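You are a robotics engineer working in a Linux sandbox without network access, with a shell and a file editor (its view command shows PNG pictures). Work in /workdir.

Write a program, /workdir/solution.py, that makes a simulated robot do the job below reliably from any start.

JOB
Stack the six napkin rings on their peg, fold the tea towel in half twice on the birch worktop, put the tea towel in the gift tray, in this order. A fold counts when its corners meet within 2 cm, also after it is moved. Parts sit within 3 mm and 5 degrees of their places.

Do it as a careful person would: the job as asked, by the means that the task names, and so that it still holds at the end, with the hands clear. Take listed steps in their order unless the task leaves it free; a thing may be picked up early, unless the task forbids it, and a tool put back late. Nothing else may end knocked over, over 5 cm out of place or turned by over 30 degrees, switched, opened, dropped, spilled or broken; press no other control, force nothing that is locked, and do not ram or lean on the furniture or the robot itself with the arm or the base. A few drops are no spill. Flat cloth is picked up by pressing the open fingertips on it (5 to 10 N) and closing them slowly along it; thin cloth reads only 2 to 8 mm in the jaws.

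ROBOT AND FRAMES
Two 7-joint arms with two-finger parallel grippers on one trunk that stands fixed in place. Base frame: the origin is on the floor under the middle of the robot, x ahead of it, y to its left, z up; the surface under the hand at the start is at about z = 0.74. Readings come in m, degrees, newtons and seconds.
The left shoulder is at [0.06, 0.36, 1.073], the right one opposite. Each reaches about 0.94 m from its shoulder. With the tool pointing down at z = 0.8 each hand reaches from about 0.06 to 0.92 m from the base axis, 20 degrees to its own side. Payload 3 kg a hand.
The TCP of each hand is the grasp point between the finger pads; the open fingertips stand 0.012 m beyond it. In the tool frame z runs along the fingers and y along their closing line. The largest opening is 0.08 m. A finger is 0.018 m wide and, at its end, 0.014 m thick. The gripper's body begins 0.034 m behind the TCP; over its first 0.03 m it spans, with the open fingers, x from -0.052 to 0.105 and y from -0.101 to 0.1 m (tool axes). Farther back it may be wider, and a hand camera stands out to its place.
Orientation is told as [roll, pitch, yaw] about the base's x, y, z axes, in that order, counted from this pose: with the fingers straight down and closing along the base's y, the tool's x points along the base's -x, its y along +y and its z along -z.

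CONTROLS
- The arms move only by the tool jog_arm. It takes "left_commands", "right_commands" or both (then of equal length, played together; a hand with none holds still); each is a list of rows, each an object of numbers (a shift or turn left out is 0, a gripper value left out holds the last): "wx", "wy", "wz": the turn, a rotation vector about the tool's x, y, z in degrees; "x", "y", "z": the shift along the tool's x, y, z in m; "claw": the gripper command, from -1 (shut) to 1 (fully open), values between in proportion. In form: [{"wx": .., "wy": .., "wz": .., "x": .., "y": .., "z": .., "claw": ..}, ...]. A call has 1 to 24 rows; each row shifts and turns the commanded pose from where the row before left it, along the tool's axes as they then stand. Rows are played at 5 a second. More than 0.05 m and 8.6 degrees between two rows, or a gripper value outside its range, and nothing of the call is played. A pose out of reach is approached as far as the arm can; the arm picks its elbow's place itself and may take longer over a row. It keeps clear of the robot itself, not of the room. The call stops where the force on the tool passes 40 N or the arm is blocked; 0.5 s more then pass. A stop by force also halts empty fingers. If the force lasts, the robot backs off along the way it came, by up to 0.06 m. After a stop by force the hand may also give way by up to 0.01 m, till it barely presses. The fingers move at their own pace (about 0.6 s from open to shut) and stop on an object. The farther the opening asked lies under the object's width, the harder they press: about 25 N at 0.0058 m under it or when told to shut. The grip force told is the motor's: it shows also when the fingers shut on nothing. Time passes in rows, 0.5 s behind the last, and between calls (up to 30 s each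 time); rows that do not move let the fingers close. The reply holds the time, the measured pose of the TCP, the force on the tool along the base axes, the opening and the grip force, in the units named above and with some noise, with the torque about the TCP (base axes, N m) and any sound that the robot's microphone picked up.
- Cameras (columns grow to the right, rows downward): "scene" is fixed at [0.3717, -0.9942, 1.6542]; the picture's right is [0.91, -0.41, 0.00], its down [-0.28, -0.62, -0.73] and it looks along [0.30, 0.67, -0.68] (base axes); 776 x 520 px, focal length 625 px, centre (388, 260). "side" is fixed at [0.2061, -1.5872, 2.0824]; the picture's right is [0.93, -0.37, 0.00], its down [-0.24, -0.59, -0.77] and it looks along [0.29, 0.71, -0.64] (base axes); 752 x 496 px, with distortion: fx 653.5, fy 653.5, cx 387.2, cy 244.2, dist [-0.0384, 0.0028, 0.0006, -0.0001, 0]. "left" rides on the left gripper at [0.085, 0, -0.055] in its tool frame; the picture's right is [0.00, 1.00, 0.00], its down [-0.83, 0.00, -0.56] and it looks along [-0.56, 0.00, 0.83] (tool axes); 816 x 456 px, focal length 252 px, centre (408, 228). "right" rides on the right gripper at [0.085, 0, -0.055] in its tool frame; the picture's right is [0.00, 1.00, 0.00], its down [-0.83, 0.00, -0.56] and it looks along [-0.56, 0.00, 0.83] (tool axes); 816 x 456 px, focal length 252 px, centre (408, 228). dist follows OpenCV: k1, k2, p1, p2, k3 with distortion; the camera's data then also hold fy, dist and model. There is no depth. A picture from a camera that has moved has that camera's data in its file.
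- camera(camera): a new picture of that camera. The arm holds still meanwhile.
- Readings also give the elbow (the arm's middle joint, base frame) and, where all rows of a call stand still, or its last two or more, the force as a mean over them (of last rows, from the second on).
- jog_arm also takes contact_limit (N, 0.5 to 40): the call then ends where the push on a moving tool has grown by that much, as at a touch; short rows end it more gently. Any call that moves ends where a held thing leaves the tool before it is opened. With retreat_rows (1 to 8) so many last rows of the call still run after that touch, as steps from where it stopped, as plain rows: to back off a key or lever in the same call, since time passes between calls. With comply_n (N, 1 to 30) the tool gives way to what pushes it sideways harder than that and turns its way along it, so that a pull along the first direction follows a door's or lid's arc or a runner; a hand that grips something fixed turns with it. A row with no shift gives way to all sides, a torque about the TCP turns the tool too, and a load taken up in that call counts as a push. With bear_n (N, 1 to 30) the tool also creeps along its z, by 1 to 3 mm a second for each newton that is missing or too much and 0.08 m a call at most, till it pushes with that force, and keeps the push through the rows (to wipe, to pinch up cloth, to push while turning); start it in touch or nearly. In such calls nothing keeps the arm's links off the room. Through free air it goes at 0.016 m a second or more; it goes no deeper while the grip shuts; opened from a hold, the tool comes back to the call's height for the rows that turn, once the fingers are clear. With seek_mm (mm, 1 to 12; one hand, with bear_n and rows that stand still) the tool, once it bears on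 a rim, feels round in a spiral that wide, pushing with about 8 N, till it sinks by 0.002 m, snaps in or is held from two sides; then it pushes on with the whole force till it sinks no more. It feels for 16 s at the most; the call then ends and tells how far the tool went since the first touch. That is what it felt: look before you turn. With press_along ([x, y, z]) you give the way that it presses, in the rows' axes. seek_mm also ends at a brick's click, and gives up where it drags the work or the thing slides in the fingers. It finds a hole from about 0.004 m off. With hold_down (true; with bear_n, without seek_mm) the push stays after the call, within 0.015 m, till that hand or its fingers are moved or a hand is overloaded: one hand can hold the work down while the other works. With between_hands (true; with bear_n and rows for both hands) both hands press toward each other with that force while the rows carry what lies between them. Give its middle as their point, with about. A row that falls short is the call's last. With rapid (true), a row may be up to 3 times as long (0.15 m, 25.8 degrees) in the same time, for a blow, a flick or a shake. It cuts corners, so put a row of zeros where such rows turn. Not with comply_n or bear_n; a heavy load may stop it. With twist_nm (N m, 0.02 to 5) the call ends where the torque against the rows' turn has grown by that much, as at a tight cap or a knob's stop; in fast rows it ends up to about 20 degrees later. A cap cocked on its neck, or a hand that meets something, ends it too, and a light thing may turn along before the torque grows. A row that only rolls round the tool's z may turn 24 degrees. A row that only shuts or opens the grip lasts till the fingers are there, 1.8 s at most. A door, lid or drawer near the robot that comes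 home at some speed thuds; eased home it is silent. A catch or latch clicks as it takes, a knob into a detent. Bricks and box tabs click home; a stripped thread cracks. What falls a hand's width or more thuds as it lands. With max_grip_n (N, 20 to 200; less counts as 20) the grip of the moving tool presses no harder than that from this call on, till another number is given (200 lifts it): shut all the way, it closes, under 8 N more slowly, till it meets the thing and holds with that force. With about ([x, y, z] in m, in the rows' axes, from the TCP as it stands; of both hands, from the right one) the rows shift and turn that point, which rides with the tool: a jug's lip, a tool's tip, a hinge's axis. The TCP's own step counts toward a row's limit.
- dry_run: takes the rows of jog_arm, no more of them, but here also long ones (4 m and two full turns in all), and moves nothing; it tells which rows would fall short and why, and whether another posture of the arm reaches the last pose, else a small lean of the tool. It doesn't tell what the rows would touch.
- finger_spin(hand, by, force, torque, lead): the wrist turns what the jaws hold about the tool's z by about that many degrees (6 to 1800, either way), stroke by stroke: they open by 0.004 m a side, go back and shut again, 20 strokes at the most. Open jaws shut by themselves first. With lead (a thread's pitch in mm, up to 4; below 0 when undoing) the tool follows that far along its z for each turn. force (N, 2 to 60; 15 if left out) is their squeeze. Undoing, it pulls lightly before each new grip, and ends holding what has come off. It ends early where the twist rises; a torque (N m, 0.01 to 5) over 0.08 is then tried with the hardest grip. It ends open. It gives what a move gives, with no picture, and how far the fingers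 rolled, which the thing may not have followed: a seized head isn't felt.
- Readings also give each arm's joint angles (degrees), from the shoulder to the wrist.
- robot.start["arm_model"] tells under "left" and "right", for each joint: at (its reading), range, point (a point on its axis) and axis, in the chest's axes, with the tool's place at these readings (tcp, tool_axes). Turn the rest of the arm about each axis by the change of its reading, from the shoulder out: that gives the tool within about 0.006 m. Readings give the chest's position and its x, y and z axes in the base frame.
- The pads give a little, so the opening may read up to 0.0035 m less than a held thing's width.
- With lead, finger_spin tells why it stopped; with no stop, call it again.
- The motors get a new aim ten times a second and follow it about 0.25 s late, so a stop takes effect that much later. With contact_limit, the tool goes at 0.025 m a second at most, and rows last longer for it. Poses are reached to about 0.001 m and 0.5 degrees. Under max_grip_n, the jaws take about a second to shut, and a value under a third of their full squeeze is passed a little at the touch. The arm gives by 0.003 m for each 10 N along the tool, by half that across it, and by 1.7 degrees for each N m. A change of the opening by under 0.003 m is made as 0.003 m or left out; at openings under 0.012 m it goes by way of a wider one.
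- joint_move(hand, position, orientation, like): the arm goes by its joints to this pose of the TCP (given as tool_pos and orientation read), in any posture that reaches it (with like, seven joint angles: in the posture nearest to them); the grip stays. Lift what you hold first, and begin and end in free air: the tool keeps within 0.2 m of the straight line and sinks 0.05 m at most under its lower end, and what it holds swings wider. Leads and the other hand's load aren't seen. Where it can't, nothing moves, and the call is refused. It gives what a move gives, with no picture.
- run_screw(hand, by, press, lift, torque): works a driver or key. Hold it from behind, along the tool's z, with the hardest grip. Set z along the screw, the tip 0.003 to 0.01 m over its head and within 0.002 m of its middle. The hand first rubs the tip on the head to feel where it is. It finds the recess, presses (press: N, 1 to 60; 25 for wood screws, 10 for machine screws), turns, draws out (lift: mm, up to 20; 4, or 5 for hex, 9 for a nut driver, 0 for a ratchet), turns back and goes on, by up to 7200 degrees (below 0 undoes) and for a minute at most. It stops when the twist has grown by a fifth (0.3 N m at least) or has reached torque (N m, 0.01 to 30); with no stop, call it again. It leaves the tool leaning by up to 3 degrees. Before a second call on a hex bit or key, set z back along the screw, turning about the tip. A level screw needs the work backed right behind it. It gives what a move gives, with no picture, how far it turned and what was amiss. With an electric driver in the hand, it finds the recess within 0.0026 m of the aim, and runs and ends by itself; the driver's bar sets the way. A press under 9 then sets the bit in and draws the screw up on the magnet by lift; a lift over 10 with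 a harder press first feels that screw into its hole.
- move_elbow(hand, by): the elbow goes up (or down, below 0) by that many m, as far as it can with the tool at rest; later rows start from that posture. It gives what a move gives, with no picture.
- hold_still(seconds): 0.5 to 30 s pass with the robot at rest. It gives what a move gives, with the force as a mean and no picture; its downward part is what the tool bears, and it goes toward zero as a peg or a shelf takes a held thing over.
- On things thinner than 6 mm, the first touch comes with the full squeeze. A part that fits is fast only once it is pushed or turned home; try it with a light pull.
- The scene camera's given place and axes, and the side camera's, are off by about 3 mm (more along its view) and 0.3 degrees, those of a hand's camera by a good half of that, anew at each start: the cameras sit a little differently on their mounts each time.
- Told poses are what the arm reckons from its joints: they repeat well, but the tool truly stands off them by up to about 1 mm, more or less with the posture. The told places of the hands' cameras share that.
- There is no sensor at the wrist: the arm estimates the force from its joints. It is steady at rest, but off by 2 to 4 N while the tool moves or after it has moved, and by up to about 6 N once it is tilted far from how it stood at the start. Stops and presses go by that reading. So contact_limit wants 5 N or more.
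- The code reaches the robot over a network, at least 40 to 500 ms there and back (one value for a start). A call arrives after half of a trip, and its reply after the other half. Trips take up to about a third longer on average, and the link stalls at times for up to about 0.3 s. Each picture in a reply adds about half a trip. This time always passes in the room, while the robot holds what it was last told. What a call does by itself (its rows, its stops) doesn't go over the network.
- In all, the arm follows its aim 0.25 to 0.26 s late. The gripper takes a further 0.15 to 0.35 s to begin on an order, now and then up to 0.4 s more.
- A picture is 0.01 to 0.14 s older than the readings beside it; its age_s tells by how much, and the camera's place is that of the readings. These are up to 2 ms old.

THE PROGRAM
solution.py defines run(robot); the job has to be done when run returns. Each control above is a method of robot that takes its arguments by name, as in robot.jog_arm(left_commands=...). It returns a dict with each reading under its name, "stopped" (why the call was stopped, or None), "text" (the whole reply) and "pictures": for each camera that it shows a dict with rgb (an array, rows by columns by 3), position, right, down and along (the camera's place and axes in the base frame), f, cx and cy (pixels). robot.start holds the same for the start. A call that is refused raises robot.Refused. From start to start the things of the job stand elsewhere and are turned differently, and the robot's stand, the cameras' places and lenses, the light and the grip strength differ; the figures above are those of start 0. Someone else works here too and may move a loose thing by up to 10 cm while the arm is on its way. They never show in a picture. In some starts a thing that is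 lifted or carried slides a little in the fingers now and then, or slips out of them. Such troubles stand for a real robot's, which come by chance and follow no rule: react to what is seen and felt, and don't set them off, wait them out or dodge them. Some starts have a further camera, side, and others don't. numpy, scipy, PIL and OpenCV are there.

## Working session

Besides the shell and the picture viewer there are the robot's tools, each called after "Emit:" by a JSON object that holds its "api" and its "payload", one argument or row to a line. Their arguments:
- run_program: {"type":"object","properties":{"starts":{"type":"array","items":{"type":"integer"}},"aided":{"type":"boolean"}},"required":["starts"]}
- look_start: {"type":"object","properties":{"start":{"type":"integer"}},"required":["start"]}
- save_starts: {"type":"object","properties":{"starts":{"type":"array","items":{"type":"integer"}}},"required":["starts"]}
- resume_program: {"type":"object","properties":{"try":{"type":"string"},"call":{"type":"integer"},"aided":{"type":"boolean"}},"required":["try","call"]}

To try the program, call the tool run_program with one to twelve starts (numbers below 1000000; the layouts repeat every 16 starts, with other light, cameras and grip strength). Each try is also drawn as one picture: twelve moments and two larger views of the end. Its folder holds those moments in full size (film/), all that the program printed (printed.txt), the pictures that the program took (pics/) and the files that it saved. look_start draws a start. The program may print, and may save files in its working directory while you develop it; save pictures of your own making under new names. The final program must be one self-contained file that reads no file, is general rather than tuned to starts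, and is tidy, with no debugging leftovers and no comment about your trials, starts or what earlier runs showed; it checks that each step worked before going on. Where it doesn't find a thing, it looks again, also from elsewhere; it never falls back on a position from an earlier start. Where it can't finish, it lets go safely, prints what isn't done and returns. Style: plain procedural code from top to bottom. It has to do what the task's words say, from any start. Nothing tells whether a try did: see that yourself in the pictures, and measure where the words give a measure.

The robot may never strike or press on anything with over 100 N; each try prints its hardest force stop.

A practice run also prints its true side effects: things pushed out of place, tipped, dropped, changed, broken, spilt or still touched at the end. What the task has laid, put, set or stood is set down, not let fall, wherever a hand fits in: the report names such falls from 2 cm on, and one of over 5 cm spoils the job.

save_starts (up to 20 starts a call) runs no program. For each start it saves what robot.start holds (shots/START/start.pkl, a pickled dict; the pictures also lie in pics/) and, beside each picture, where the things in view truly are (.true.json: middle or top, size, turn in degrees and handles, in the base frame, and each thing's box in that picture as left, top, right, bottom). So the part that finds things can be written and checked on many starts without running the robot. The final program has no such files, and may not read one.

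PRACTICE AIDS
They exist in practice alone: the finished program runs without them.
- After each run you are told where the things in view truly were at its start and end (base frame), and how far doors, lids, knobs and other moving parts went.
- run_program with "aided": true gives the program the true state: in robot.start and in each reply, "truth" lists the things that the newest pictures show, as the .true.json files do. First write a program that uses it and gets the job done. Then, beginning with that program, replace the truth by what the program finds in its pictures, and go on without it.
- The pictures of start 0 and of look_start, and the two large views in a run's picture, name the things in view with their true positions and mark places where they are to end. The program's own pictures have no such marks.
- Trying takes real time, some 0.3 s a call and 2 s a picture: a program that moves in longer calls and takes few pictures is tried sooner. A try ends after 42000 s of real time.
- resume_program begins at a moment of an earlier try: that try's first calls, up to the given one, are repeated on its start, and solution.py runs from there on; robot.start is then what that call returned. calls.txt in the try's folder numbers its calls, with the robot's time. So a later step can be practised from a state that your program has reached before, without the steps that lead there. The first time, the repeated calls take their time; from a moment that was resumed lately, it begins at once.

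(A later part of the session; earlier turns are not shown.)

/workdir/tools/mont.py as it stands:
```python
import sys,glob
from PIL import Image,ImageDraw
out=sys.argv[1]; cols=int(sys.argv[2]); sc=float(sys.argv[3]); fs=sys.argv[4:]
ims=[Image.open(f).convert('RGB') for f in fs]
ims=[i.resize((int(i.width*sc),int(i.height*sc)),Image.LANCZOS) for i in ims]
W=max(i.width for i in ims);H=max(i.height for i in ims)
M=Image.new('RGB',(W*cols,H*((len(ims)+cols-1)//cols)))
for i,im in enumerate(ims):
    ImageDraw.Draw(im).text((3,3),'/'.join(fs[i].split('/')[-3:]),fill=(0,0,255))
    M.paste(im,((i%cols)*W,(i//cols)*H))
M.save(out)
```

```bash
cd /workdir; cut -c1-330 runs/029_start910/dbg.txt | grep -vE "bare|tray" | tail -22; echo; cut -c1-200 runs/029_start846/dbg.txt | grep -vE "bare|tray" | head -14; echo;  cut -c1-200 runs/029_start862/dbg.txt | grep -vE "bare|tray" | head -14
```

```text
[12 t=20] worktop board [550, 310] peg [0.6695 0.3047 0.7489] tilt 0.6 err [0.0, 0.2, 0.4] true tilt 0
[15 t=23] see [336, 460] [668, 14] yaw -6.8 miss 1 [[475, -195], [808, -233], [862, 222], [526, 243]] true [[865, 223, 741], [530, 259, 750], [476, -197, 741], [810, -235, 741]] top 0.752 d [337, 336, 461, 459, 572, 568]
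[26 t=45] see [336, 460] [661, -57] yaw -6.7 miss 1 [[466, -266], [801, -305], [854, 152], [521, 190]] true [[855, 152, 741], [521, 189, 741], [468, -267, 741], [803, -305, 741]] top 0.743 d [336, 337, 460, 459, 570, 569]
[38 t=65] see [336, 460] [539, -58] yaw 0.1 miss 1 [[370, -288], [708, -288], [708, 172], [371, 170]] true [[708, 173, 741], [371, 169, 741], [372, -289, 741], [709, -288, 741]] top 0.742 d [337, 337, 461, 458, 571, 568]
[46 t=81] pinch1 across [-211, -211, 210, 209] along [32, -305, -307, 31] z [1, 1, 1, 1] w [2.1, 1.9]
[55 t=107] PAIR c0-c3 [4, 3] c1-c2 [3, 6]
[55 t=107] CFG (0.085, -0.003)
[58 t=114] joint_move [3.6, 3.9, 2.7, 124.7, 0.0, 51.4, 6.1] [0.1629, 0.3501, 1.3831]
[61 t=117] see [336, 230] [542, 29] yaw -0.5 miss 3 [[363, -86], [709, -85], [712, 140], [374, 145]] true [[712, 141, 743], [374, 144, 741], [371, 138, 741], [708, 138, 741]] top 0.754 d [338, 337, 5, 7, 341, 334]
[69 t=154] pinch2 across [134, -127, -131, 135] along [33, 31, 27, 28] z [3, 1, 1, 1] w [7.0, 3.3]
[73 t=164] STOP jog_arm {} stopped in row 1 (left hand): the arm was blocked (forearm on something outside); the commanded pose is now the measured one [0.4136, 0.118, 0.9219] [0.1, -1.8, -1.0] [0.4124, 0.0003, 0.9215] [0.7, -0.9, -0.6]
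[73 t=164] LEANT ['the left forearm leant on something, up to 42 N']
[73 t=164] SHORT {'left': [0.269, -0.0, -0.157, -0.001, -0.3, 0.3], 'right': [0.271, -0.001, -0.156, 0.101, -0.3, -0.199]} {'step': 0.04} [-67.7, 26.6, 98.9, 147.7, -39.4, 44.4, -27.2]
[74 t=169] LEANT ['the left forearm leant on something, up to 6 N']
[76 t=172] SHORT {'left': [0.01, -0.0, 0.032, 0.1, 0.0, -0.0], 'right': [0.0, -0.001, 0.03, 0.0, -0.1, 0.0]} {'step': 0.012} [-26.5, 77.8, 65.2, 85.9, -74.9, 66.8, -36.2]
[78 t=175] REL free long [-13, -3, 7, 8] side [7, 5, -2, -9] max 26 top 29
[79 t=177] move_elbow [-29.4, 85.8, 77.5, 84.1, -84.6, 78.0, -36.2] [0.375, 0.445, 1.0782]
[79 t=177] SHORT {'left': [-0.0, 0.0, 0.148, 0.0, 0.0, 0.0], 'right': [-0.0, 0.0, 0.148, 0.0, 0.0, 0.0]} {} [-29.4, 85.8, 77.5, 84.1, -84.6, 78.0, -36.2]
[80 t=178] move_elbow [-29.5, 85.8, 77.5, 84.1, -84.6, 78.0, -36.2] [0.375, 0.445, 1.0782]
[80 t=178] SHORT {'left': [-0.0, 0.0, 0.148, 0.0, 0.0, 0.0], 'right': [-0.0, 0.0, 0.148, 0.0, 0.0, 0.0]} {} [-29.5, 85.8, 77.5, 84.1, -84.6, 78.0, -36.2]
[80 t=178] GiveUp: a hand cannot get to its place (None)
[80 t=178] end, real time 1502.4957058429718

[0 t=0] CFG {'lean': 60.0, 'off': -0.003, 'depth': 0.156, 'back': 0.0}
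[0 t=0] CFG 1
[12 t=18] see [336, 460] [670, 12] yaw -6.6 miss 1 [[477, -197], [811, -236], [864, 222], [527, 242]] true [[864, 223, 741], [530, 259, 750], [476, -197, 741], [810, -235, 741]] top 0.752 d [336, 336,
[12 t=18] worktop board [550, 310] peg [0.6702 0.3038 0.7488] tilt 0.8 err [0.7, -0.3, 0.3] true tilt 0
[15 t=21] see [336, 460] [670, 13] yaw -6.5 miss 1 [[476, -198], [812, -235], [864, 223], [527, 243]] true [[864, 223, 741], [530, 259, 750], [476, -197, 741], [810, -235, 741]] top 0.752 d [336, 336,
[26 t=40] see [336, 460] [662, -54] yaw -6.1 miss 1 [[470, -265], [805, -300], [853, 157], [520, 193]] true [[853, 159, 741], [519, 193, 741], [469, -264, 741], [805, -299, 741]] top 0.743 d [336, 338
[38 t=59] see [336, 460] [538, -58] yaw -0.2 miss 1 [[368, -287], [706, -288], [707, 172], [371, 173]] true [[708, 174, 741], [370, 173, 741], [368, -286, 741], [705, -287, 741]] top 0.742 d [338, 337
[46 t=74] pinch1 across [-213, -213, 209, 209] along [32, -305, -307, 31] z [1, 1, 1, 1] w [2.2, 2.2]
[55 t=99] PAIR c0-c3 [4, 7] c1-c2 [3, 8]
[55 t=99] CFG (0.03, 0.045, 0.022, 0.055, 0.004, 0.01, 0)
[58 t=107] joint_move [2.5, 3.9, 3.9, 124.9, -0.6, 51.1, 6.8] [0.1631, 0.3501, 1.3831]
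[61 t=110] see [336, 230] [543, 30] yaw -0.2 miss 2 [[362, -83], [711, -84], [712, 142], [374, 146]] true [[710, 144, 743], [373, 146, 742], [370, 138, 741], [706, 137, 741]] top 0.754 d [337, 336, 8,
[68 t=123] E press x [6, -332, -335, 1] y [23, 27, 18, 17] z [4, 2, 1, 1] L [705, 120, 755] w [45.4, 45.4] top 14
[70 t=128] E pinch x [7, -308, -313, 20] y [20, 18, 10, 15] z [5, 2, 1, 1] L [690, 119, 755] w [2.5, 2.2] top 16

[0 t=0] CFG {'lean': 60.0, 'off': -0.003, 'depth': 0.156, 'back': 0.0}
[0 t=0] CFG 3
[12 t=13] see [336, 460] [669, 13] yaw -6.5 miss 1 [[476, -197], [809, -235], [863, 222], [528, 243]] true [[864, 223, 741], [530, 259, 750], [476, -197, 741], [810, -235, 741]] top 0.752 d [336, 336,
[12 t=13] worktop board [550, 310] peg [0.6688 0.3045 0.7489] tilt 0.8 err [-0.6, 0.3, 0.4] true tilt 0
[15 t=15] see [336, 460] [669, 13] yaw -6.6 miss 0 [[476, -197], [809, -235], [863, 222], [528, 243]] true [[864, 223, 741], [530, 259, 750], [476, -197, 741], [810, -235, 741]] top 0.752 d [336, 336,
[26 t=32] see [336, 460] [662, -60] yaw -6.7 miss 2 [[468, -270], [802, -308], [855, 149], [524, 187]] true [[856, 151, 741], [522, 188, 741], [469, -269, 741], [803, -307, 741]] top 0.743 d [336, 336
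[38 t=50] see [336, 460] [539, -60] yaw 0.1 miss 1 [[371, -291], [708, -290], [707, 171], [372, 169]] true [[708, 172, 741], [371, 169, 741], [371, -290, 741], [709, -290, 741]] top 0.742 d [337, 338,
[46 t=62] pinch1 across [-212, -214, 206, 209] along [33, -304, -307, 30] z [1, 1, 1, 1] w [2.0, 2.0]
[55 t=87] PAIR c0-c3 [2, -2] c1-c2 [3, -2]
[55 t=87] CFG (0.04, 0.055, 0.022, 0.055, 0.004, 0.012, 0.06)
[58 t=92] joint_move [2.6, 3.8, 3.8, 124.9, 0.0, 51.1, 6.4] [0.163, 0.35, 1.3832]
[61 t=95] see [336, 230] [536, 22] yaw -0.7 miss 3 [[363, -91], [702, -93], [708, 134], [370, 136]] true [[708, 135, 743], [372, 134, 743], [369, 136, 741], [706, 137, 741]] top 0.759 d [336, 337, 3, 
[68 t=107] E press x [12, -324, -327, 10] y [23, 22, 24, 25] z [3, 3, 1, 1] L [696, 112, 754] w [55.0, 55.3] top 16
[70 t=116] E pinch x [2, -299, -303, 29] y [20, 22, 25, 24] z [3, 3, 1, 1] L [676, 112, 754] w [4.3, 5.5] top 20
```

```bash
cd /workdir && grep -E "REL|\] T|see" runs/029_start906/dbg.txt | cut -c1-60 | tail -7; ls runs/029_start906/pics/*.png | tail -9 | tr '\n' ' '; f() { ls runs/029_start$1/pics/*_$2.png | tail -$3 | head -1; }; python3 tools/mont.py view/a.png 2 0.85 $(f 906 right 3) $(f 906 right 1) $(f 922 right 1) $(f 926 right 1)
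```

```text
[61 t=109] see [336, 230] [533, 20] yaw -0.9 miss 3 [[360, -
[76 t=156] REL free long [-7, -3, 7, 5] side [5, -7, -4, 5] 
[82 t=165] see [168, 230] [630, 30] yaw 1.9 miss 5 [[546, -9
[89 t=190] T 1 0.058 0.08 0.0 w 7.2
[90 t=190] REL gripped long [-7, -5, 6, 6] side [6, -10, -3,
[92 t=195] REL moved long [-7, -3, 6, 4] side [11, -15, -5, 
[96 t=209] REL end long [-8, 0, 5, 2] side [10, -15, -4, 9] 
runs/029_start906/pics/087_left.png runs/029_start906/pics/095_scene.png runs/029_start906/pics/101_left.png runs/029_start906/pics/102_right.png runs/029_start906/pics/105_right.png runs/029_start906/pics/112_scene.png runs/029_start906/pics/114_scene.png runs/029_start906/pics/119_scene.png runs/029_start906/pics/120_right.png 
```

View /workdir/view/a.png

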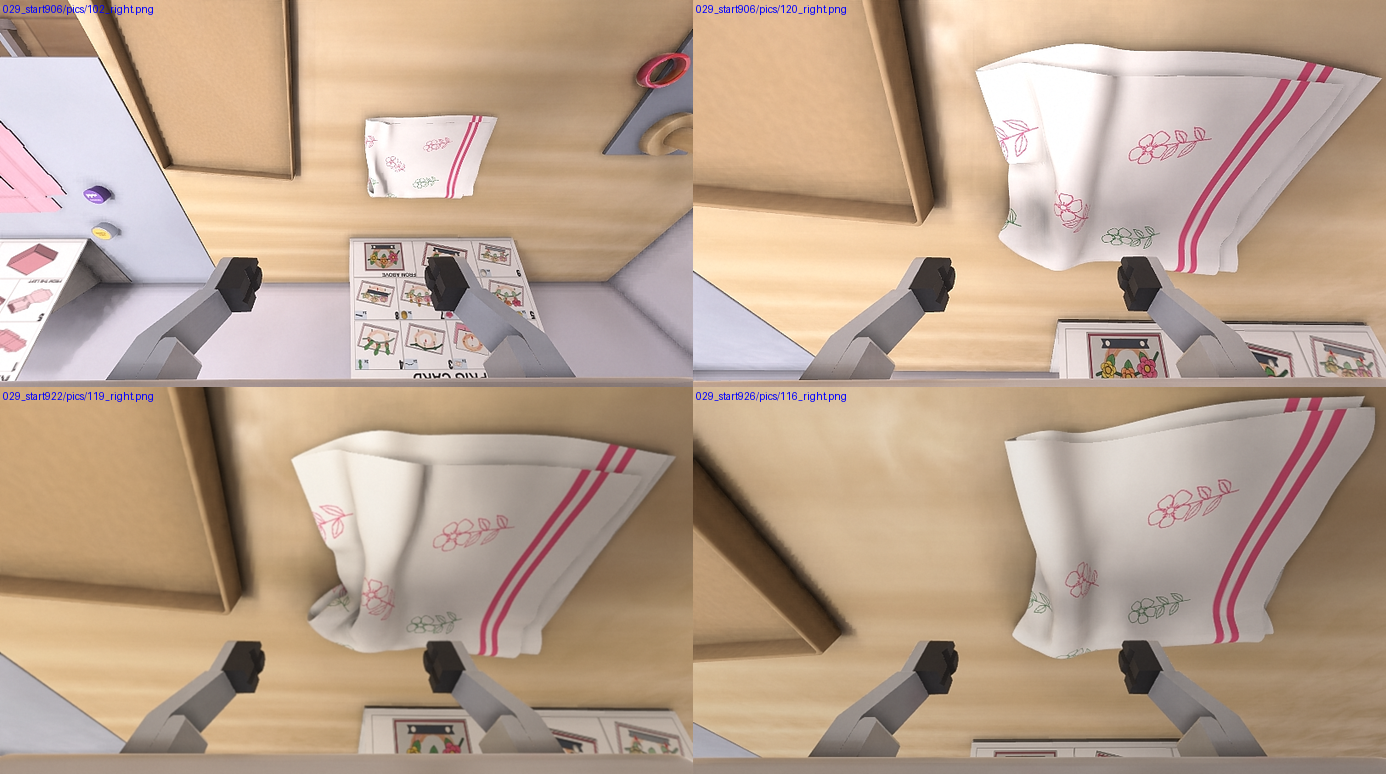

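```bash
cd /workdir; wc -l src/*; cat build.sh; cat src/g_towel.py
```

```text
   99 src/a_head.py
  251 src/b_vision.py
  166 src/c_flat.py
  154 src/d_motion.py
  116 src/dbg.py
  240 src/e_rings.py
  143 src/f_cloth.py
  212 src/g_towel.py
   36 src/z_run.py
 1417 total
#!/bin/sh
cd /workdir
cat src/[a-z]_*.py > solution.py
if [ "$1" != final ]; then cat src/dbg.py >> solution.py; fi
if [ -n "$2" ]; then cat $2 >> solution.py; fi
python3 -c "import ast;ast.parse(open('solution.py').read())"; wc -l solution.py
# ---------------------------------------------------------------- freeing the towel

TUNE = dict(lean=60.0, off=-0.003, depth=0.156, back=0.0)


def survey_worktop(cell):
    """Find the wall, the peg, its board and the tray; returns the towel."""
    views = look_down(cell, np.array([0.5, 0.14]))
    for place in ((0.6, 0.14), (0.7, 0.14), (0.58, 0.02)):
        views += look_down(cell, np.array(place))
        wall = worktop_edge(views[::2], 1)
        cell['peg'] = find_peg(views[-4::2], *RING_AREA, cell['stacked']) or cell['peg']
        cell['board'] = cell['peg'] and find_board(views, cell['peg'][0])
        if wall and cell['board'] is not None:
            break
    else:
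        raise GiveUp('the peg on its board by the wall was not found')
    cell['wall'] = wall
    towel = find_cloth(views, cell['board'], TOWEL_SIZE, 0.0)
    see_tray(cell)
    return see_cloth(cell, towel['centre'] if towel else np.array(place), TOWEL_SIZE, 0.025)


def lift_peg(cell):
    """Raise the empty peg a few millimetres; returns the pose at which it was gripped, or None."""
    for _ in range(3):
        travel(cell, {'left': [at_height(over_peg(cell), LOOK_HEIGHT), over_peg(cell)]}, width=0.08)
        if not check_peg(cell, look(cell, 'left')):
            continue
        foot, axis = cell['peg']
        grasp = pose(foot + (PEG_HEIGHT - 0.024) * axis)
        travel(cell, {'left': [backed_off(grasp, 0.045)]}, width=0.06)
        if move(cell, {'left': [grasp]}, step=0.01, contact_limit=8):
            set_opening(cell, ['left'], 0.0)
            if abs(opening(cell, 'left') - 2 * SHAFT_RADIUS) < 0.005:
                move(cell, {'left': [backed_off(grasp, 0.005)]}, step=0.003)
                return grasp
        set_opening(cell, ['left'], 0.06)
        rise(cell, ['left'], TRAVEL_HEIGHT)
    raise GiveUp('the peg cannot be lifted off the towel')


def set_peg_down(cell, grasp):
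    move(cell, {'left': [backed_off(grasp, -0.002)]}, step=0.002, contact_limit=6)
    set_opening(cell, ['left'], 0.06)
    rise(cell, ['left'], TRAVEL_HEIGHT)


def under_peg(cell, towel):
    return inside(cell['peg'][0], rectangle_corners(towel['centre'], towel['yaw'], TOWEL_SIZE), FOOT_RADIUS + 0.012)


def free_towel(cell, towel):
    """Draw the towel lengthwise off the board, lifting the peg meanwhile if it stands on the towel."""
    for _ in range(4):
        tray_edge, board_edge = free_stretch(cell)
        frame = turn2(towel['yaw'])
        right_edge = rectangle_corners(towel['centre'], towel['yaw'], TOWEL_SIZE)[:, 1].min()
        distance = min(towel['centre'][1] - (tray_edge + board_edge) / 2, right_edge - tray_edge - 0.01) / frame[1, 1]
        if distance < 0.02:
            return towel
        grasp = lift_peg(cell) if under_peg(cell, towel) and not cell['stacked'] else None
        start, end = ({'right': pose(with_height(towel['centre'] + frame @ [0, -0.19 - more], TOP), towel['yaw'] + 90)}
                      for more in (0.0, distance))
        drawn = slide(cell, towel, start, end)
        if grasp is not None:
            set_peg_down(cell, grasp)
        towel = see_cloth(cell, towel['centre'] - drawn * distance * frame[:, 1], TOWEL_SIZE, 0.025)
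    raise GiveUp('the towel cannot be drawn off the board')


# ---------------------------------------------------------------- folding the towel

def work_line(cell):
    """The x along which the towel is folded: as near as the worktop's edge allows, so that both hands reach it."""
    return max(cell['near edge'] + 0.188, 0.535)


def square_towel(cell, towel):
    """Draw the towel by its near edge to where both hands reach all of it, turning it square; returns it as seen there."""
    for _ in range(4):
        goal = np.array([work_line(cell), np.clip(np.mean(free_stretch(cell)), *(towel['centre'][1] + [-0.03, 0.03]))])
        if np.abs(towel['centre'] - goal).max() < 0.025 and abs(towel['yaw']) < 5:
            return towel if towel['miss'] < 0.005 else see_cloth(cell, towel['centre'], TOWEL_SIZE, 0.005)
        left_now = (towel['centre'] + turn2(towel['yaw']) @ [-0.14, 0])[1]
        left = np.clip(cell['peg'][0][1] - 0.15 - max(left_now, goal[1]), 0.09, 0.16)
        starts, ends = (abreast(with_height(centre + turn2(yaw) @ [-0.14, (left - 0.16) / 2], TOP), (left + 0.16) / 2, yaw, (0.0, 0.0))
                        for centre, yaw in ((towel['centre'], towel['yaw']), (goal, 0.0)))
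        towel = see_cloth(cell, goal if slide(cell, towel, starts, ends) else towel['centre'], TOWEL_SIZE, 0.01)
    raise GiveUp('the towel cannot be laid square for folding')


def first_fold(cell, near):
    """Lift the towel by its middle line, so that its halves hang together, and lay it down again toward the right.

    The hands lean as the hems land, which keeps the upper half from coming out longer. Returns where the towel lies.
    """
    half_gap, yaws = 0.138, (90.0, 90.0)
    for _ in range(3):
        towel = square_towel(cell, free_towel(cell, see_cloth(cell, near, TOWEL_SIZE, 0.025)))
        near, angle = towel['centre'] + turn2(towel['yaw']) @ [0, -0.001], towel['yaw'] - 90
        if take_pleat(cell, towel, abreast(with_height(near, TOP), half_gap, angle, yaws), 0.04, 7):
            break
    else:
        raise GiveUp('the towel cannot be picked up for the first fold')
    x, y = work_line(cell), min(free_stretch(cell)[1], cell['peg'][0][1] - 0.09, 0.21)
    lean, high = TUNE['lean'], TOP + 0.255
    lay = [(x, y - onward, TOP + height, -90, leaning) for onward, height, leaning in
           ((0.0, 0.24, lean), (0.095, 0.205, lean), (0.205, 0.12, 20), (0.265, 0.05, 0), (0.28, 0.027, 0))]
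    carry(cell, [(*near, TOP + 0.014, angle, 0), (*near, high, angle, 0)], half_gap, yaws, 0.018)
    carry(cell, [(*near, high, angle, 0), (x, y, high, -90, lean), lay[0]], half_gap, yaws, 0.012)
    cell['now'] = cell['robot'].hold_still(seconds=1.5)
    carry(cell, lay, half_gap, yaws, 0.018)
    release_crease(cell, 0.02, (0.0, -0.03, 0.0))
    return np.array([x, y - 0.185])


def second_fold(cell, near):
    """The same across the first fold, laid down away from the robot. Returns where the towel lies."""
    half_gap, yaws = 0.088, (-90.0, 90.0)
    for _ in range(3):
        towel = see_cloth(cell, near, HALF_SIZE, 0.012)
        if towel['miss'] > 0.03:
            raise GiveUp('the halves of the towel do not meet after the first fold')
        far, close = towel['corners'][2:]
        angle = np.degrees(np.arctan2(*(far - close)[::-1]))
        near = (far + close) / 2 + turn2(angle) @ [TUNE['off'], -0.025 - half_gap]
        if take_pleat(cell, towel, abreast(with_height(near, TOP), half_gap, angle, yaws), 0.08, 10):
            break
    else:
        raise GiveUp('the towel cannot be picked up for the second fold')
    x, y, high = work_line(cell) - 0.125, near[1], TOP + 0.185
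    lay = [(x + onward, y, TOP + height, 0, 0) for onward, height in ((0.0, 0.185), (0.12, 0.14), (0.23, 0.06), (0.27, 0.025))]
    carry(cell, [(*near, TOP + 0.014, angle, 0), (*near, high, angle, 0), lay[0]], half_gap, yaws, 0.014)
    cell['now'] = cell['robot'].hold_still(seconds=1.0)
    carry(cell, lay, half_gap, yaws, 0.016)
    release_crease(cell, 0.035, (0.035, 0.0, 0.005))
    return np.array([x + 0.2, y])


# ---------------------------------------------------------------- putting the towel in the tray

def see_packet(cell, near, heading):
    """The folded towel as the right hand sees it; its yaw points from its hems to its last crease."""
    rise(cell, ['right'], TRAVEL_HEIGHT)
    for shift in ((-0.09, 0.05), (-0.12, 0.0), (-0.05, -0.06)):
        travel(cell, {'right': [pose((*(near + shift), LOOK_HEIGHT - 0.03))]}, width=0.08)
        views = [look(cell, 'right')]
        packet = find_cloth(views, cell['board'], PACKET_SIZE, heading)
        if packet and np.linalg.norm(packet['centre'] - near) < 0.08:
            return packet
        near = packet['centre'] if packet else near
    raise GiveUp('the folded towel was not found')


def lay_before_tray(cell, packet):
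    """Slide the folded towel until its last crease faces the tray's long wall; returns it as seen there."""
    for _ in range(4):
        see_tray(cell)
        centre, heading = cell['tray'][0], cell['tray'][1] - 90
        goal = centre - 0.275 * turn2(heading)[:, 0]
        if np.linalg.norm(packet['centre'] - goal) < 0.018 and abs(packet['yaw'] - heading) < 7:
            return packet
        start, end = ({'right': pose(with_height(middle - 0.01 * turn2(yaw)[:, 0], TOP), yaw)}
                      for middle, yaw in ((packet['centre'], packet['yaw']), (goal, heading)))
        if slide(cell, packet, start, end):
            packet = see_packet(cell, goal, heading)
        else:
            packet = see_packet(cell, packet['centre'], packet['yaw'])
    raise GiveUp('the folded towel cannot be slid to the tray')


def put_in_tray(cell, packet):
    """Take the folded towel by its last crease and draw it over the tray's wall and down into it."""
    travel(cell, {'left': [pose((0.55, 0.3, LOOK_HEIGHT))]})
    for depth in TUNE['depth'] - np.array([0.0, 0.006, 0.012, 0.018]):
        packet = lay_before_tray(cell, packet)
        offsets = (packet['outline'] - packet['centre']) @ turn2(packet['yaw'])
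        hems = np.median(offsets[(np.abs(offsets[:, 1]) < 0.08) & (offsets[:, 0] < -0.04), 0])
        spot = packet['centre'] + turn2(packet['yaw']) @ [hems + depth + 0.0225, 0]
        place = {'right': pose(with_height(spot, TOP), packet['yaw'] + 90)}
        if hover(cell, place, 0.045, packet) and press(cell, place, 9) and pinch(cell, ['right'], 9, 1):
            break
        set_opening(cell, ['right'], 0.03)
        packet = see_packet(cell, packet['centre'], packet['yaw'])
    else:
        raise GiveUp('the folded towel cannot be picked up')
    centre, heading = cell['tray'][0], cell['tray'][1] - 90
    ahead, last = turn2(heading)[:, 0], depth - 0.078
    path = [pose(with_height(centre + onward * ahead, TOP + height), heading + 90, TUNE['back'] * share * ahead)
            for onward, height, share in ((-0.09, 0.06, 1), (last - 0.05, 0.05, 1), (last, 0.028, 0))]
    draw(cell, {'right': [at_height(hand_pose(cell, 'right'), TOP + 0.06)] + path}, step=0.01)
    set_opening(cell, ['right'], 0.03)
    settle_in_tray(cell)


def settle_in_tray(cell):
    """Check that all of the towel lies inside the tray, and draw it to the middle if it does not."""
    for _ in range(3):
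        see_tray(cell)
        centre, heading = cell['tray'][0], cell['tray'][1] - 90
        packet = see_packet(cell, centre, heading)
        if inside(packet['corners'], rectangle_corners(*cell['tray'], TRAY_SIZE), 0.0).all():
            return
        start, end = ({'right': pose(with_height(middle, TOP), yaw)}
                      for middle, yaw in ((packet['centre'], packet['yaw']), (centre, heading)))
        if not inside(packet['centre'], rectangle_corners(*cell['tray'], TRAY_SIZE), -0.06):
            break
        slide(cell, packet, start, end)
    raise GiveUp('the towel does not lie wholly inside the tray')
```

```bash
cd /workdir; cat src/f_cloth.py; cat src/z_run.py; cat src/dbg.py
```

```text
# ---------------------------------------------------------------- seeing and handling cloth

LOOK_HEIGHT, HOVER_HEIGHT, CLEAR_HEIGHT, TOUCH_HEIGHT = 1.08, TOP + 0.12, TOP + 0.05, TOP + 0.018
HALF_SIZE, PACKET_SIZE = TOWEL_SIZE * [1, 0.5], TOWEL_SIZE * 0.5


def abreast(middle, half_gap, angle, yaws, lean=0.0):
    """Poses of both hands either side of a point; at angle zero the left hand is on the left."""
    aside, ahead = with_height(turn2(angle) @ [0, half_gap], 0.0), turn2(angle) @ [lean, 0]
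    return {'left': pose(middle + aside, angle + yaws[0], ahead), 'right': pose(middle - aside, angle + yaws[1], ahead)}


def look_down(cell, centre):
    """Views from both hands, side by side over a place."""
    rise(cell, HANDS, TRAVEL_HEIGHT)
    straighten(cell)
    middle = with_height(np.clip(centre - [0.085, 0], [0.42, -0.12], [0.66, 0.14]), LOOK_HEIGHT)
    goal = abreast(middle, 0.15, 0.0, (0.0, 0.0))
    parted = {hand: at_height(hand_pose(cell, hand), LOOK_HEIGHT) for hand in HANDS}
    gap = max(0.3 - (parted['left'][1] - parted['right'][1]), 0.0)
    parted['left'][1] += gap / 2
    parted['right'][1] -= gap / 2
    travel(cell, {hand: [parted[hand], goal[hand]] for hand in HANDS}, width=0.08)
    return [look(cell, hand) for hand in HANDS]


def see_cloth(cell, near, size, tolerance, heading=0.0):
    """The towel, expected at that size near a place; looks from elsewhere if its corners do not fit the size."""
    found = []
    for shift in ((0.0, 0.0), (0.0, 0.03), (-0.04, -0.04), (0.04, 0.0)):
        cloth = find_cloth(look_down(cell, near + shift), cell['board'], size, heading)
        if cloth is None:
            continue
        if cloth['miss'] < tolerance and np.linalg.norm(cloth['centre'] - near) < 0.08:
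            return cloth
        found.append(cloth)
        near = cloth['centre']
    if not found:
        raise GiveUp('the towel was not found lying flat at %d x %d cm' % tuple(100 * size))
    return min(found, key=lambda cloth: cloth['miss'])


def see_tray(cell):
    rise(cell, ['right'], TRAVEL_HEIGHT)
    views = []
    for place in ((0.45, -0.38), (0.55, -0.45), (0.42, -0.25)):
        travel(cell, {'right': [pose((*place, LOOK_HEIGHT))]}, width=0.08)
        views.append(look(cell, 'right'))
        cell['tray'] = find_tray(views)
        if cell['tray']:
            return
    raise GiveUp('the gift tray was not found')


def free_stretch(cell):
    """The y of the tray's left edge and of the board's right edge, between which the worktop is free."""
    return rectangle_corners(*cell['tray'], TRAY_SIZE)[:, 1].max(), cell['board'][:, 1].min()


def hover(cell, places, width, cloth):
    """Bring hands from high up to just above their places; returns whether the cloth still lies as it was seen."""
    paths = {}
    for hand, place in places.items():
        now = hand_pose(cell, hand)
        paths[hand] = [np.array([place[0], now[1], now[2] - 0.04, *place[3:]]), at_height(place, HOVER_HEIGHT)]
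    travel(cell, paths, width=width)
    return bare_share([look(cell, hand) for hand in places], cloth['corners']) < 0.04


def press(cell, places, force):
    """Set the fingertips on the cloth and bear on it; returns whether they got down to it."""
    travel(cell, {hand: [at_height(place, CLEAR_HEIGHT)] for hand, place in places.items()}, step=0.03)
    move(cell, {hand: [at_height(place, TOUCH_HEIGHT)] for hand, place in places.items()}, step=0.01, contact_limit=12)
    play(cell, {hand: [{}] * 6 for hand in places}, bear_n=force)
    return all(hand_pose(cell, hand)[2] < TOP + 0.026 for hand in places)


def slide(cell, cloth, starts, ends):
    """Draw the cloth along the worktop under open fingertips; returns whether it was there to be drawn."""
    there = hover(cell, starts, 0.08, cloth) and press(cell, starts, 5)
    if there:
        move(cell, {hand: [at_height(end, hand_pose(cell, hand)[2])] for hand, end in ends.items()}, step=0.01, bear_n=5)
    rise(cell, ends, HOVER_HEIGHT)
    return there


def holds_cloth(cell, hands):
    return all(0.001 < opening(cell, hand) < 0.014 for hand in hands)


def pinch(cell, hands, force, drift=0.0):
    """Close the fingers slowly along the cloth; a drift of 1 or -1 keeps one of them on its spot."""
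    for _ in range(4):
        rows = []
        for gap in np.arange(max(opening(cell, hand) for hand in hands) - 0.006, 0.011, -0.006):
            rows += [{'y': 0.003 * drift}] * abs(drift) + [{'claw': claw_for(gap)}]
        if not play(cell, {hand: rows + [{'claw': -1.0}, {}] for hand in hands}, bear_n=force):
            break
    return holds_cloth(cell, hands)


def take_pleat(cell, cloth, places, width, force):
    """Gather a pleat in both hands; if that fails, smooth it out again and return False."""
    if not (hover(cell, places, width, cloth) and press(cell, places, force)):
        return False
    if pinch(cell, HANDS, force, 0):
        return True
    rows = [{'claw': claw_for(gap)} for gap in np.arange(width, 0.012, -0.008)[::-1]]
    play(cell, {hand: rows for hand in HANDS}, bear_n=force)
    return False


def draw(cell, paths, step=0.04):
    """Move hands that hold the towel through their poses, going on after a stop as long as they hold it."""
    for _ in range(3):
        arrived = move(cell, paths, step=step)
        if not holds_cloth(cell, paths):
            raise GiveUp('the towel slipped out of the fingers')
        if arrived:
            return
        hand, path = next(iter(paths.items()))
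        reached = np.linalg.norm(np.array(path)[:, :3] - hand_pose(cell, hand)[:3], axis=1).argmin()
        paths = {hand: path[reached:] for hand, path in paths.items()}
    raise GiveUp('the towel cannot be carried to its place (%s)' % cell['now']['stopped'])


def carry(cell, stations, half_gap, yaws, step):
    """Move both hands as if joined by a bar, through stations (x, y, z, angle, lean)."""
    stations = np.array(stations, float)
    way = []
    for begin, end in zip(stations[:-1], stations[1:]):
        length = np.linalg.norm((end - begin) * [1, 1, 1, np.radians(1.5 * half_gap), 0.003])
        way += [abreast(one[:3], half_gap, one[3], yaws, one[4]) for one in np.linspace(begin, end, int(length / step) + 2)[1:]]
    draw(cell, {hand: [poses[hand] for poses in way] for hand in HANDS})


def release_crease(cell, width, onward):
    """Open the fingers and take them off the crease in the direction of laying."""
    set_opening(cell, HANDS, width)
    beyond = {hand: hand_pose(cell, hand) + pose(onward) for hand in HANDS}
    travel(cell, {hand: [place, at_height(place, TOP + 0.06)] for hand, place in beyond.items()}, step=0.012)


# ---------------------------------------------------------------- the job

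def let_go(cell):
    """Set down whatever the hands hold, open them and draw them up."""
    holding = [hand for hand in HANDS if 0.001 < opening(cell, hand) < 0.05 and cell['now'][hand + '_grip_force'] > 5]
    if holding:
        move(cell, {hand: [at_height(hand_pose(cell, hand), TOP + 0.022)] for hand in holding}, contact_limit=6)
        set_opening(cell, holding, 0.06)
    for hand in HANDS:
        now = hand_pose(cell, hand)
        move(cell, {hand: [at_height(now, max(now[2], TRAVEL_HEIGHT))]}, step=0.02)


def run(robot):
    cell = {'robot': robot, 'now': robot.start, 'mount': {'left': [], 'right': []},
            'wall': np.inf, 'near edge': None, 'board': None, 'tray': None, 'peg': None, 'stacked': 0, 'rings': []}
    to_do = ['stacking the rings', 'folding the towel', 'putting the towel in the tray']
    try:
        travel(cell, {'right': [pose((0.5, -0.2, LOOK_HEIGHT))]})
        free_towel(cell, survey_worktop(cell))

        travel(cell, {'right': [pose((0.48, -0.35, LOOK_HEIGHT))]})
        stack_rings(cell)
        to_do.pop(0)

        towel = survey_worktop(cell)
        packet = see_cloth(cell, second_fold(cell, first_fold(cell, towel['centre'])), PACKET_SIZE, 0.025)
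        if packet['miss'] > 0.04:
            raise GiveUp('the corners of the towel do not meet after the second fold')
        to_do.pop(0)

        put_in_tray(cell, packet)
        print('Done: the rings are on the peg and the folded towel lies in the tray.')
    except (GiveUp, robot.Refused) as trouble:
        let_go(cell)
        print('Not done: %s, because %s.' % (', '.join(to_do), trouble))


# ======== debug layer (development only)
import pickle, time, traceback
DBG = {'log': [], 'truth': None, 'n': 0}
np.set_printoptions(suppress=True, precision=4, linewidth=200)
ARM_MODEL = {'left': {'at': [3.51, -34.53, 2.92, 143.18, 1.75, 71.34, 5.39], 'range': [[-164.0, 164.0], [-99.0, 99.0], [-164.0, 164.0], [6.0, 174.0], [-164.0, 164.0], [-33.0, 179.0], [-209.0, 119.0]], 'point': [[0.06, 0.36, 0.0], [0.06, 0.36, 0.0], [-0.1188, 0.371, 0.2603], [-0.0513, 0.3626, 0.307], [0.3369, 0.3237, 0.2622], [0.3369, 0.3237, 0.2622], [0.4245, 0.3154, 0.1552]], 'axis': [[0.0, 0.0, -1.0], [0.0613, 0.9981, 0.0], [0.5658, -0.0347, -0.8238], [0.1031, 0.9943, 0.0289], [-0.9432, 0.0885, 0.3202], [0.0934, 0.9956, -0.0001], [0.0003, 0.0001, 1.0]], 'slides': [False, False, False, False, False, False, False], 'tcp': [0.4245, 0.3154, 0.0552], 'tool_axes': [[-1.0, -0.0005, 0.0003], [-0.0005, 1.0, -0.0001], [-0.0003, -0.0001, -1.0]]}}
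class Proxy:
    def __init__(self, robot):
        self.r = robot; self.start = dict(robot.start); self.Refused = robot.Refused
        if 'arm_model' not in self.start: self.start['arm_model'] = ARM_MODEL; self.start.setdefault('chest position', [0, 0, 1.073])
        DBG['truth'] = robot.start.get('truth'); DBG['last'] = robot.start
    def __getattr__(self, name):
        f = getattr(self.r, name)
        def g(**kw):
            r = f(**kw); DBG['n'] += 1
            if r.get('truth'): DBG['truth'] = r['truth']
            if 'left_tool_pos' in r: DBG['last'] = r
            DBG['log'].append((DBG['n'], name, {k: v for k, v in kw.items() if 'commands' not in k}, {k: v for k, v in r.items() if k not in ('pictures',)}))
            if r.get('stopped'): say('STOP', name, {k: v for k, v in kw.items() if 'commands' not in k}, r['stopped'], r.get('left_tool_pos'), r.get('left_force'), r.get('right_tool_pos'), r.get('right_force'))
            if name in ('joint_move', 'move_elbow'): say(name, r['left_joint angles'], r['left_elbow'])
            if 'leant' in r.get('text', ''): say('LEANT', [l for l in r['text'].splitlines() if 'leant' in l])
            if 'sound' in r.get('text', ''): say('SOUND', [l for l in r['text'].splitlines() if 'sound' in l])
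            return r
        return g
def say(*a):
    with open('dbg.txt', 'a') as f: print('[%d t=%.0f]' % (DBG['n'], DBG['last']['t']), *a, file=f)
def truth(name): return [t for t in (DBG['truth'] or []) if t['name'] == name]
def wrap(name, after=None, before=None):
    f = globals().get(name)
    if f is None: return
    def g(*a, **k):
        if before: before(*a, **k)
        r = f(*a, **k)
        if after: after(r, *a, **k)
        return r
    globals()[name] = g
def mm(v): return np.round(np.asarray(v) * 1000, 1).tolist()
def ring_txt(ring):
    T = truth('napkin ring'); s = '%s tilt %.0f q%.2f' % (np.round(ring[0], 3), angle_between(ring[1], UP), ring[2] if len(ring) > 2 else 0)
    if T:
        t = min(T, key=lambda t: np.linalg.norm(ring[0] - t['centre'])); s += ' err %s true tilt %s' % (mm(ring[0] - t['centre']), t['tilt'])
    return s
def peg_txt(peg):
    if peg is None: return 'None'
    T = truth('wooden peg'); s = '%s tilt %.1f' % (np.round(peg[0], 4), angle_between(peg[1], UP))
    if T: s += ' err %s true tilt %s' % (mm(peg[0] + peg[1] * .0695 - T[0]['centre']), T[0]['tilt'])
    return s
def _survey(r, cell):
    say('survey', len(cell['ring views']), 'views; edges', cell['near edge'], cell['wall'], 'stacked', cell['stacked'], 'peg', peg_txt(cell['peg']), 'mount', [mm(e) for e in cell['mount']['left'][-2:]])
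    for g in cell['rings']: say('    ', ring_txt(g))
wrap('survey_rings', _survey)
wrap('choose_grasp', lambda r, cell, ring, like=None: say('grasp', ring_txt(ring), '->', np.round(r, 3), np.round(foresee(cell, [entry_for(r), r]), 3)))
wrap('pick_ring', lambda r, cell, ring: say('picked', None if r is None else (mm(r[0]), np.round(r[1], 2)), 'w', opening(cell, 'left'), 'elbow', cell['now']['left_elbow']))
def _inhand(r, cell, held):
    now = hand_pose(cell, 'left'); A = axes_of(now)
    say('in hand', None if r[1] is None else (mm(r[1][0]), np.round(r[1][1], 2), ring_txt((now[:3] + A @ r[1][0], A @ r[1][1]))))
wrap('look_in_hand', _inhand)
wrap('fit_peg', lambda r, views, foot, axis, stacked, reach: DBG.__setitem__('pegq', r[2]) or (reach < .0025 and say('   low peg', peg_txt(r), 'q%.2f' % r[2])))
wrap('check_peg', lambda r, cell, view: say('peg', r, peg_txt(cell['peg']), 'q%.2f' % DBG['pegq']))
wrap('count_stacked', lambda r, view, peg: say('count', r))
def tw_txt():
    t = truth('tea towel')
    if not t: return 'no truth'
    t = t[0]; C = np.array(t['own_corners']); D = [round(1000*np.linalg.norm(C[i]-C[j])) for i, j in ((0,1),(2,3),(0,3),(1,2),(0,2),(1,3))]
    return '%s top %s d %s' % (np.round(C*1000).astype(int).tolist(), t['top_z'], D)
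import os
START = int(os.getcwd().split('start')[-1].split('_')[0]) if 'start' in os.getcwd() else 0
def aided(): return DBG['truth'] is not None
def snap(cell, cam='scene'): cell['robot'].camera(camera=cam)
def true_corners(cell, cam='scene'):
    if not aided(): return None
    if cam: snap(cell, cam)
    t = truth('tea towel')
    return np.array(t[0]['own_corners']) if t else None
def ints(v): return np.round(np.asarray(v) * 1000).astype(int).tolist()
def stage(cell, tag):
    C = true_corners(cell)
    if C is None: return say(tag, 'w', mm([opening(cell, h) for h in HANDS]))
    L, R = hand_pose(cell, 'left')[:3], hand_pose(cell, 'right')[:3]; u = unit((L - R)[:2]); v = np.array([u[1], -u[0]])
    say(tag, 'across', ints((C[:, :2] - L[:2]) @ v), 'along', ints((C[:, :2] - L[:2]) @ u), 'z', ints(C[:, 2] - .74), 'w', mm([opening(cell, h) for h in HANDS]))
def rel(cell, tag, heading, cam='scene'):
    C = true_corners(cell, cam)
    if C is None: return
    q = (C[:, :2] - C[:, :2].mean(0)) @ turn2(heading)
    say('REL', tag, 'long', ints(-q[:, 0]), 'side', ints(q[:, 1]), 'max', round(1000 * max(np.linalg.norm(a - b) for a in C for b in C)), 'top', round(truth('tea towel')[0]['top_z'] * 1000 - 740))
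def cloth_txt(r): return '%s yaw %.1f miss %.0f' % (ints(r['centre']), r['yaw'], 1000 * r['miss'])
wrap('see_cloth', lambda r, cell, near, size, *a: say('see', ints(size), cloth_txt(r), ints(r['corners']), 'true', tw_txt()))
wrap('see_packet', lambda r, cell, near, heading: say('packet', cloth_txt(r), 'near', ints(near), round(heading)))
wrap('see_tray', lambda r, cell: say('tray', ints(cell['tray'][0]), cell['tray'][1], [(t['top'], t['yaw']) for t in truth('gift tray') if 'top' in t]))
wrap('survey_worktop', lambda r, cell: say('worktop board', ints(cell['board'].mean(0)), 'peg', peg_txt(cell['peg'])))
wrap('bare_share', lambda r, views, corners: say('bare %.3f' % r))
wrap('lift_peg', lambda r, cell: say('peg lifted', opening(cell, 'left'), cell['now']['left_force']))
wrap('press', lambda r, cell, places, force: r or say('PRESS failed', [hand_pose(cell, h) for h in places]))
wrap('move', lambda r, cell, paths, **k: r or say('SHORT', {h: np.round(p[-1] - hand_pose(cell, h), 3).tolist() for h, p in paths.items()}, k, cell['now']['left_joint angles']))
def _pinch(r, cell, hands, force, drift):
    if len(hands) == 2:
        stage(cell, 'pinch%d' % (1 + (force > 8)))
        if force > 8 and aided(): snap(cell, 'left')
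    else: say('grip', r, mm(opening(cell, 'right')))
wrap('pinch', _pinch)
def _fold1(r, cell, near):
    C = true_corners(cell)
    if C is not None: say('PAIR c0-c3', ints(C[0, :2] - C[3, :2]), 'c1-c2', ints(C[1, :2] - C[2, :2]))
wrap('first_fold', _fold1)
wrap('second_fold', lambda r, cell, near: rel(cell, 'free', 0))
wrap('settle_in_tray', lambda r, cell: rel(cell, 'end', cell['tray'][1] - 90, None))

_run = run
def run(robot):
    t0 = time.time(); say('CFG', TUNE) if not DBG.__setitem__('last', robot.start) else 0
    try: _run(Proxy(robot))
    except Exception:
        say(traceback.format_exc()); print("crashed")
    finally:
        say('end, real time', time.time() - t0); pickle.dump(DBG['log'], open('log.pkl', 'wb'))
```

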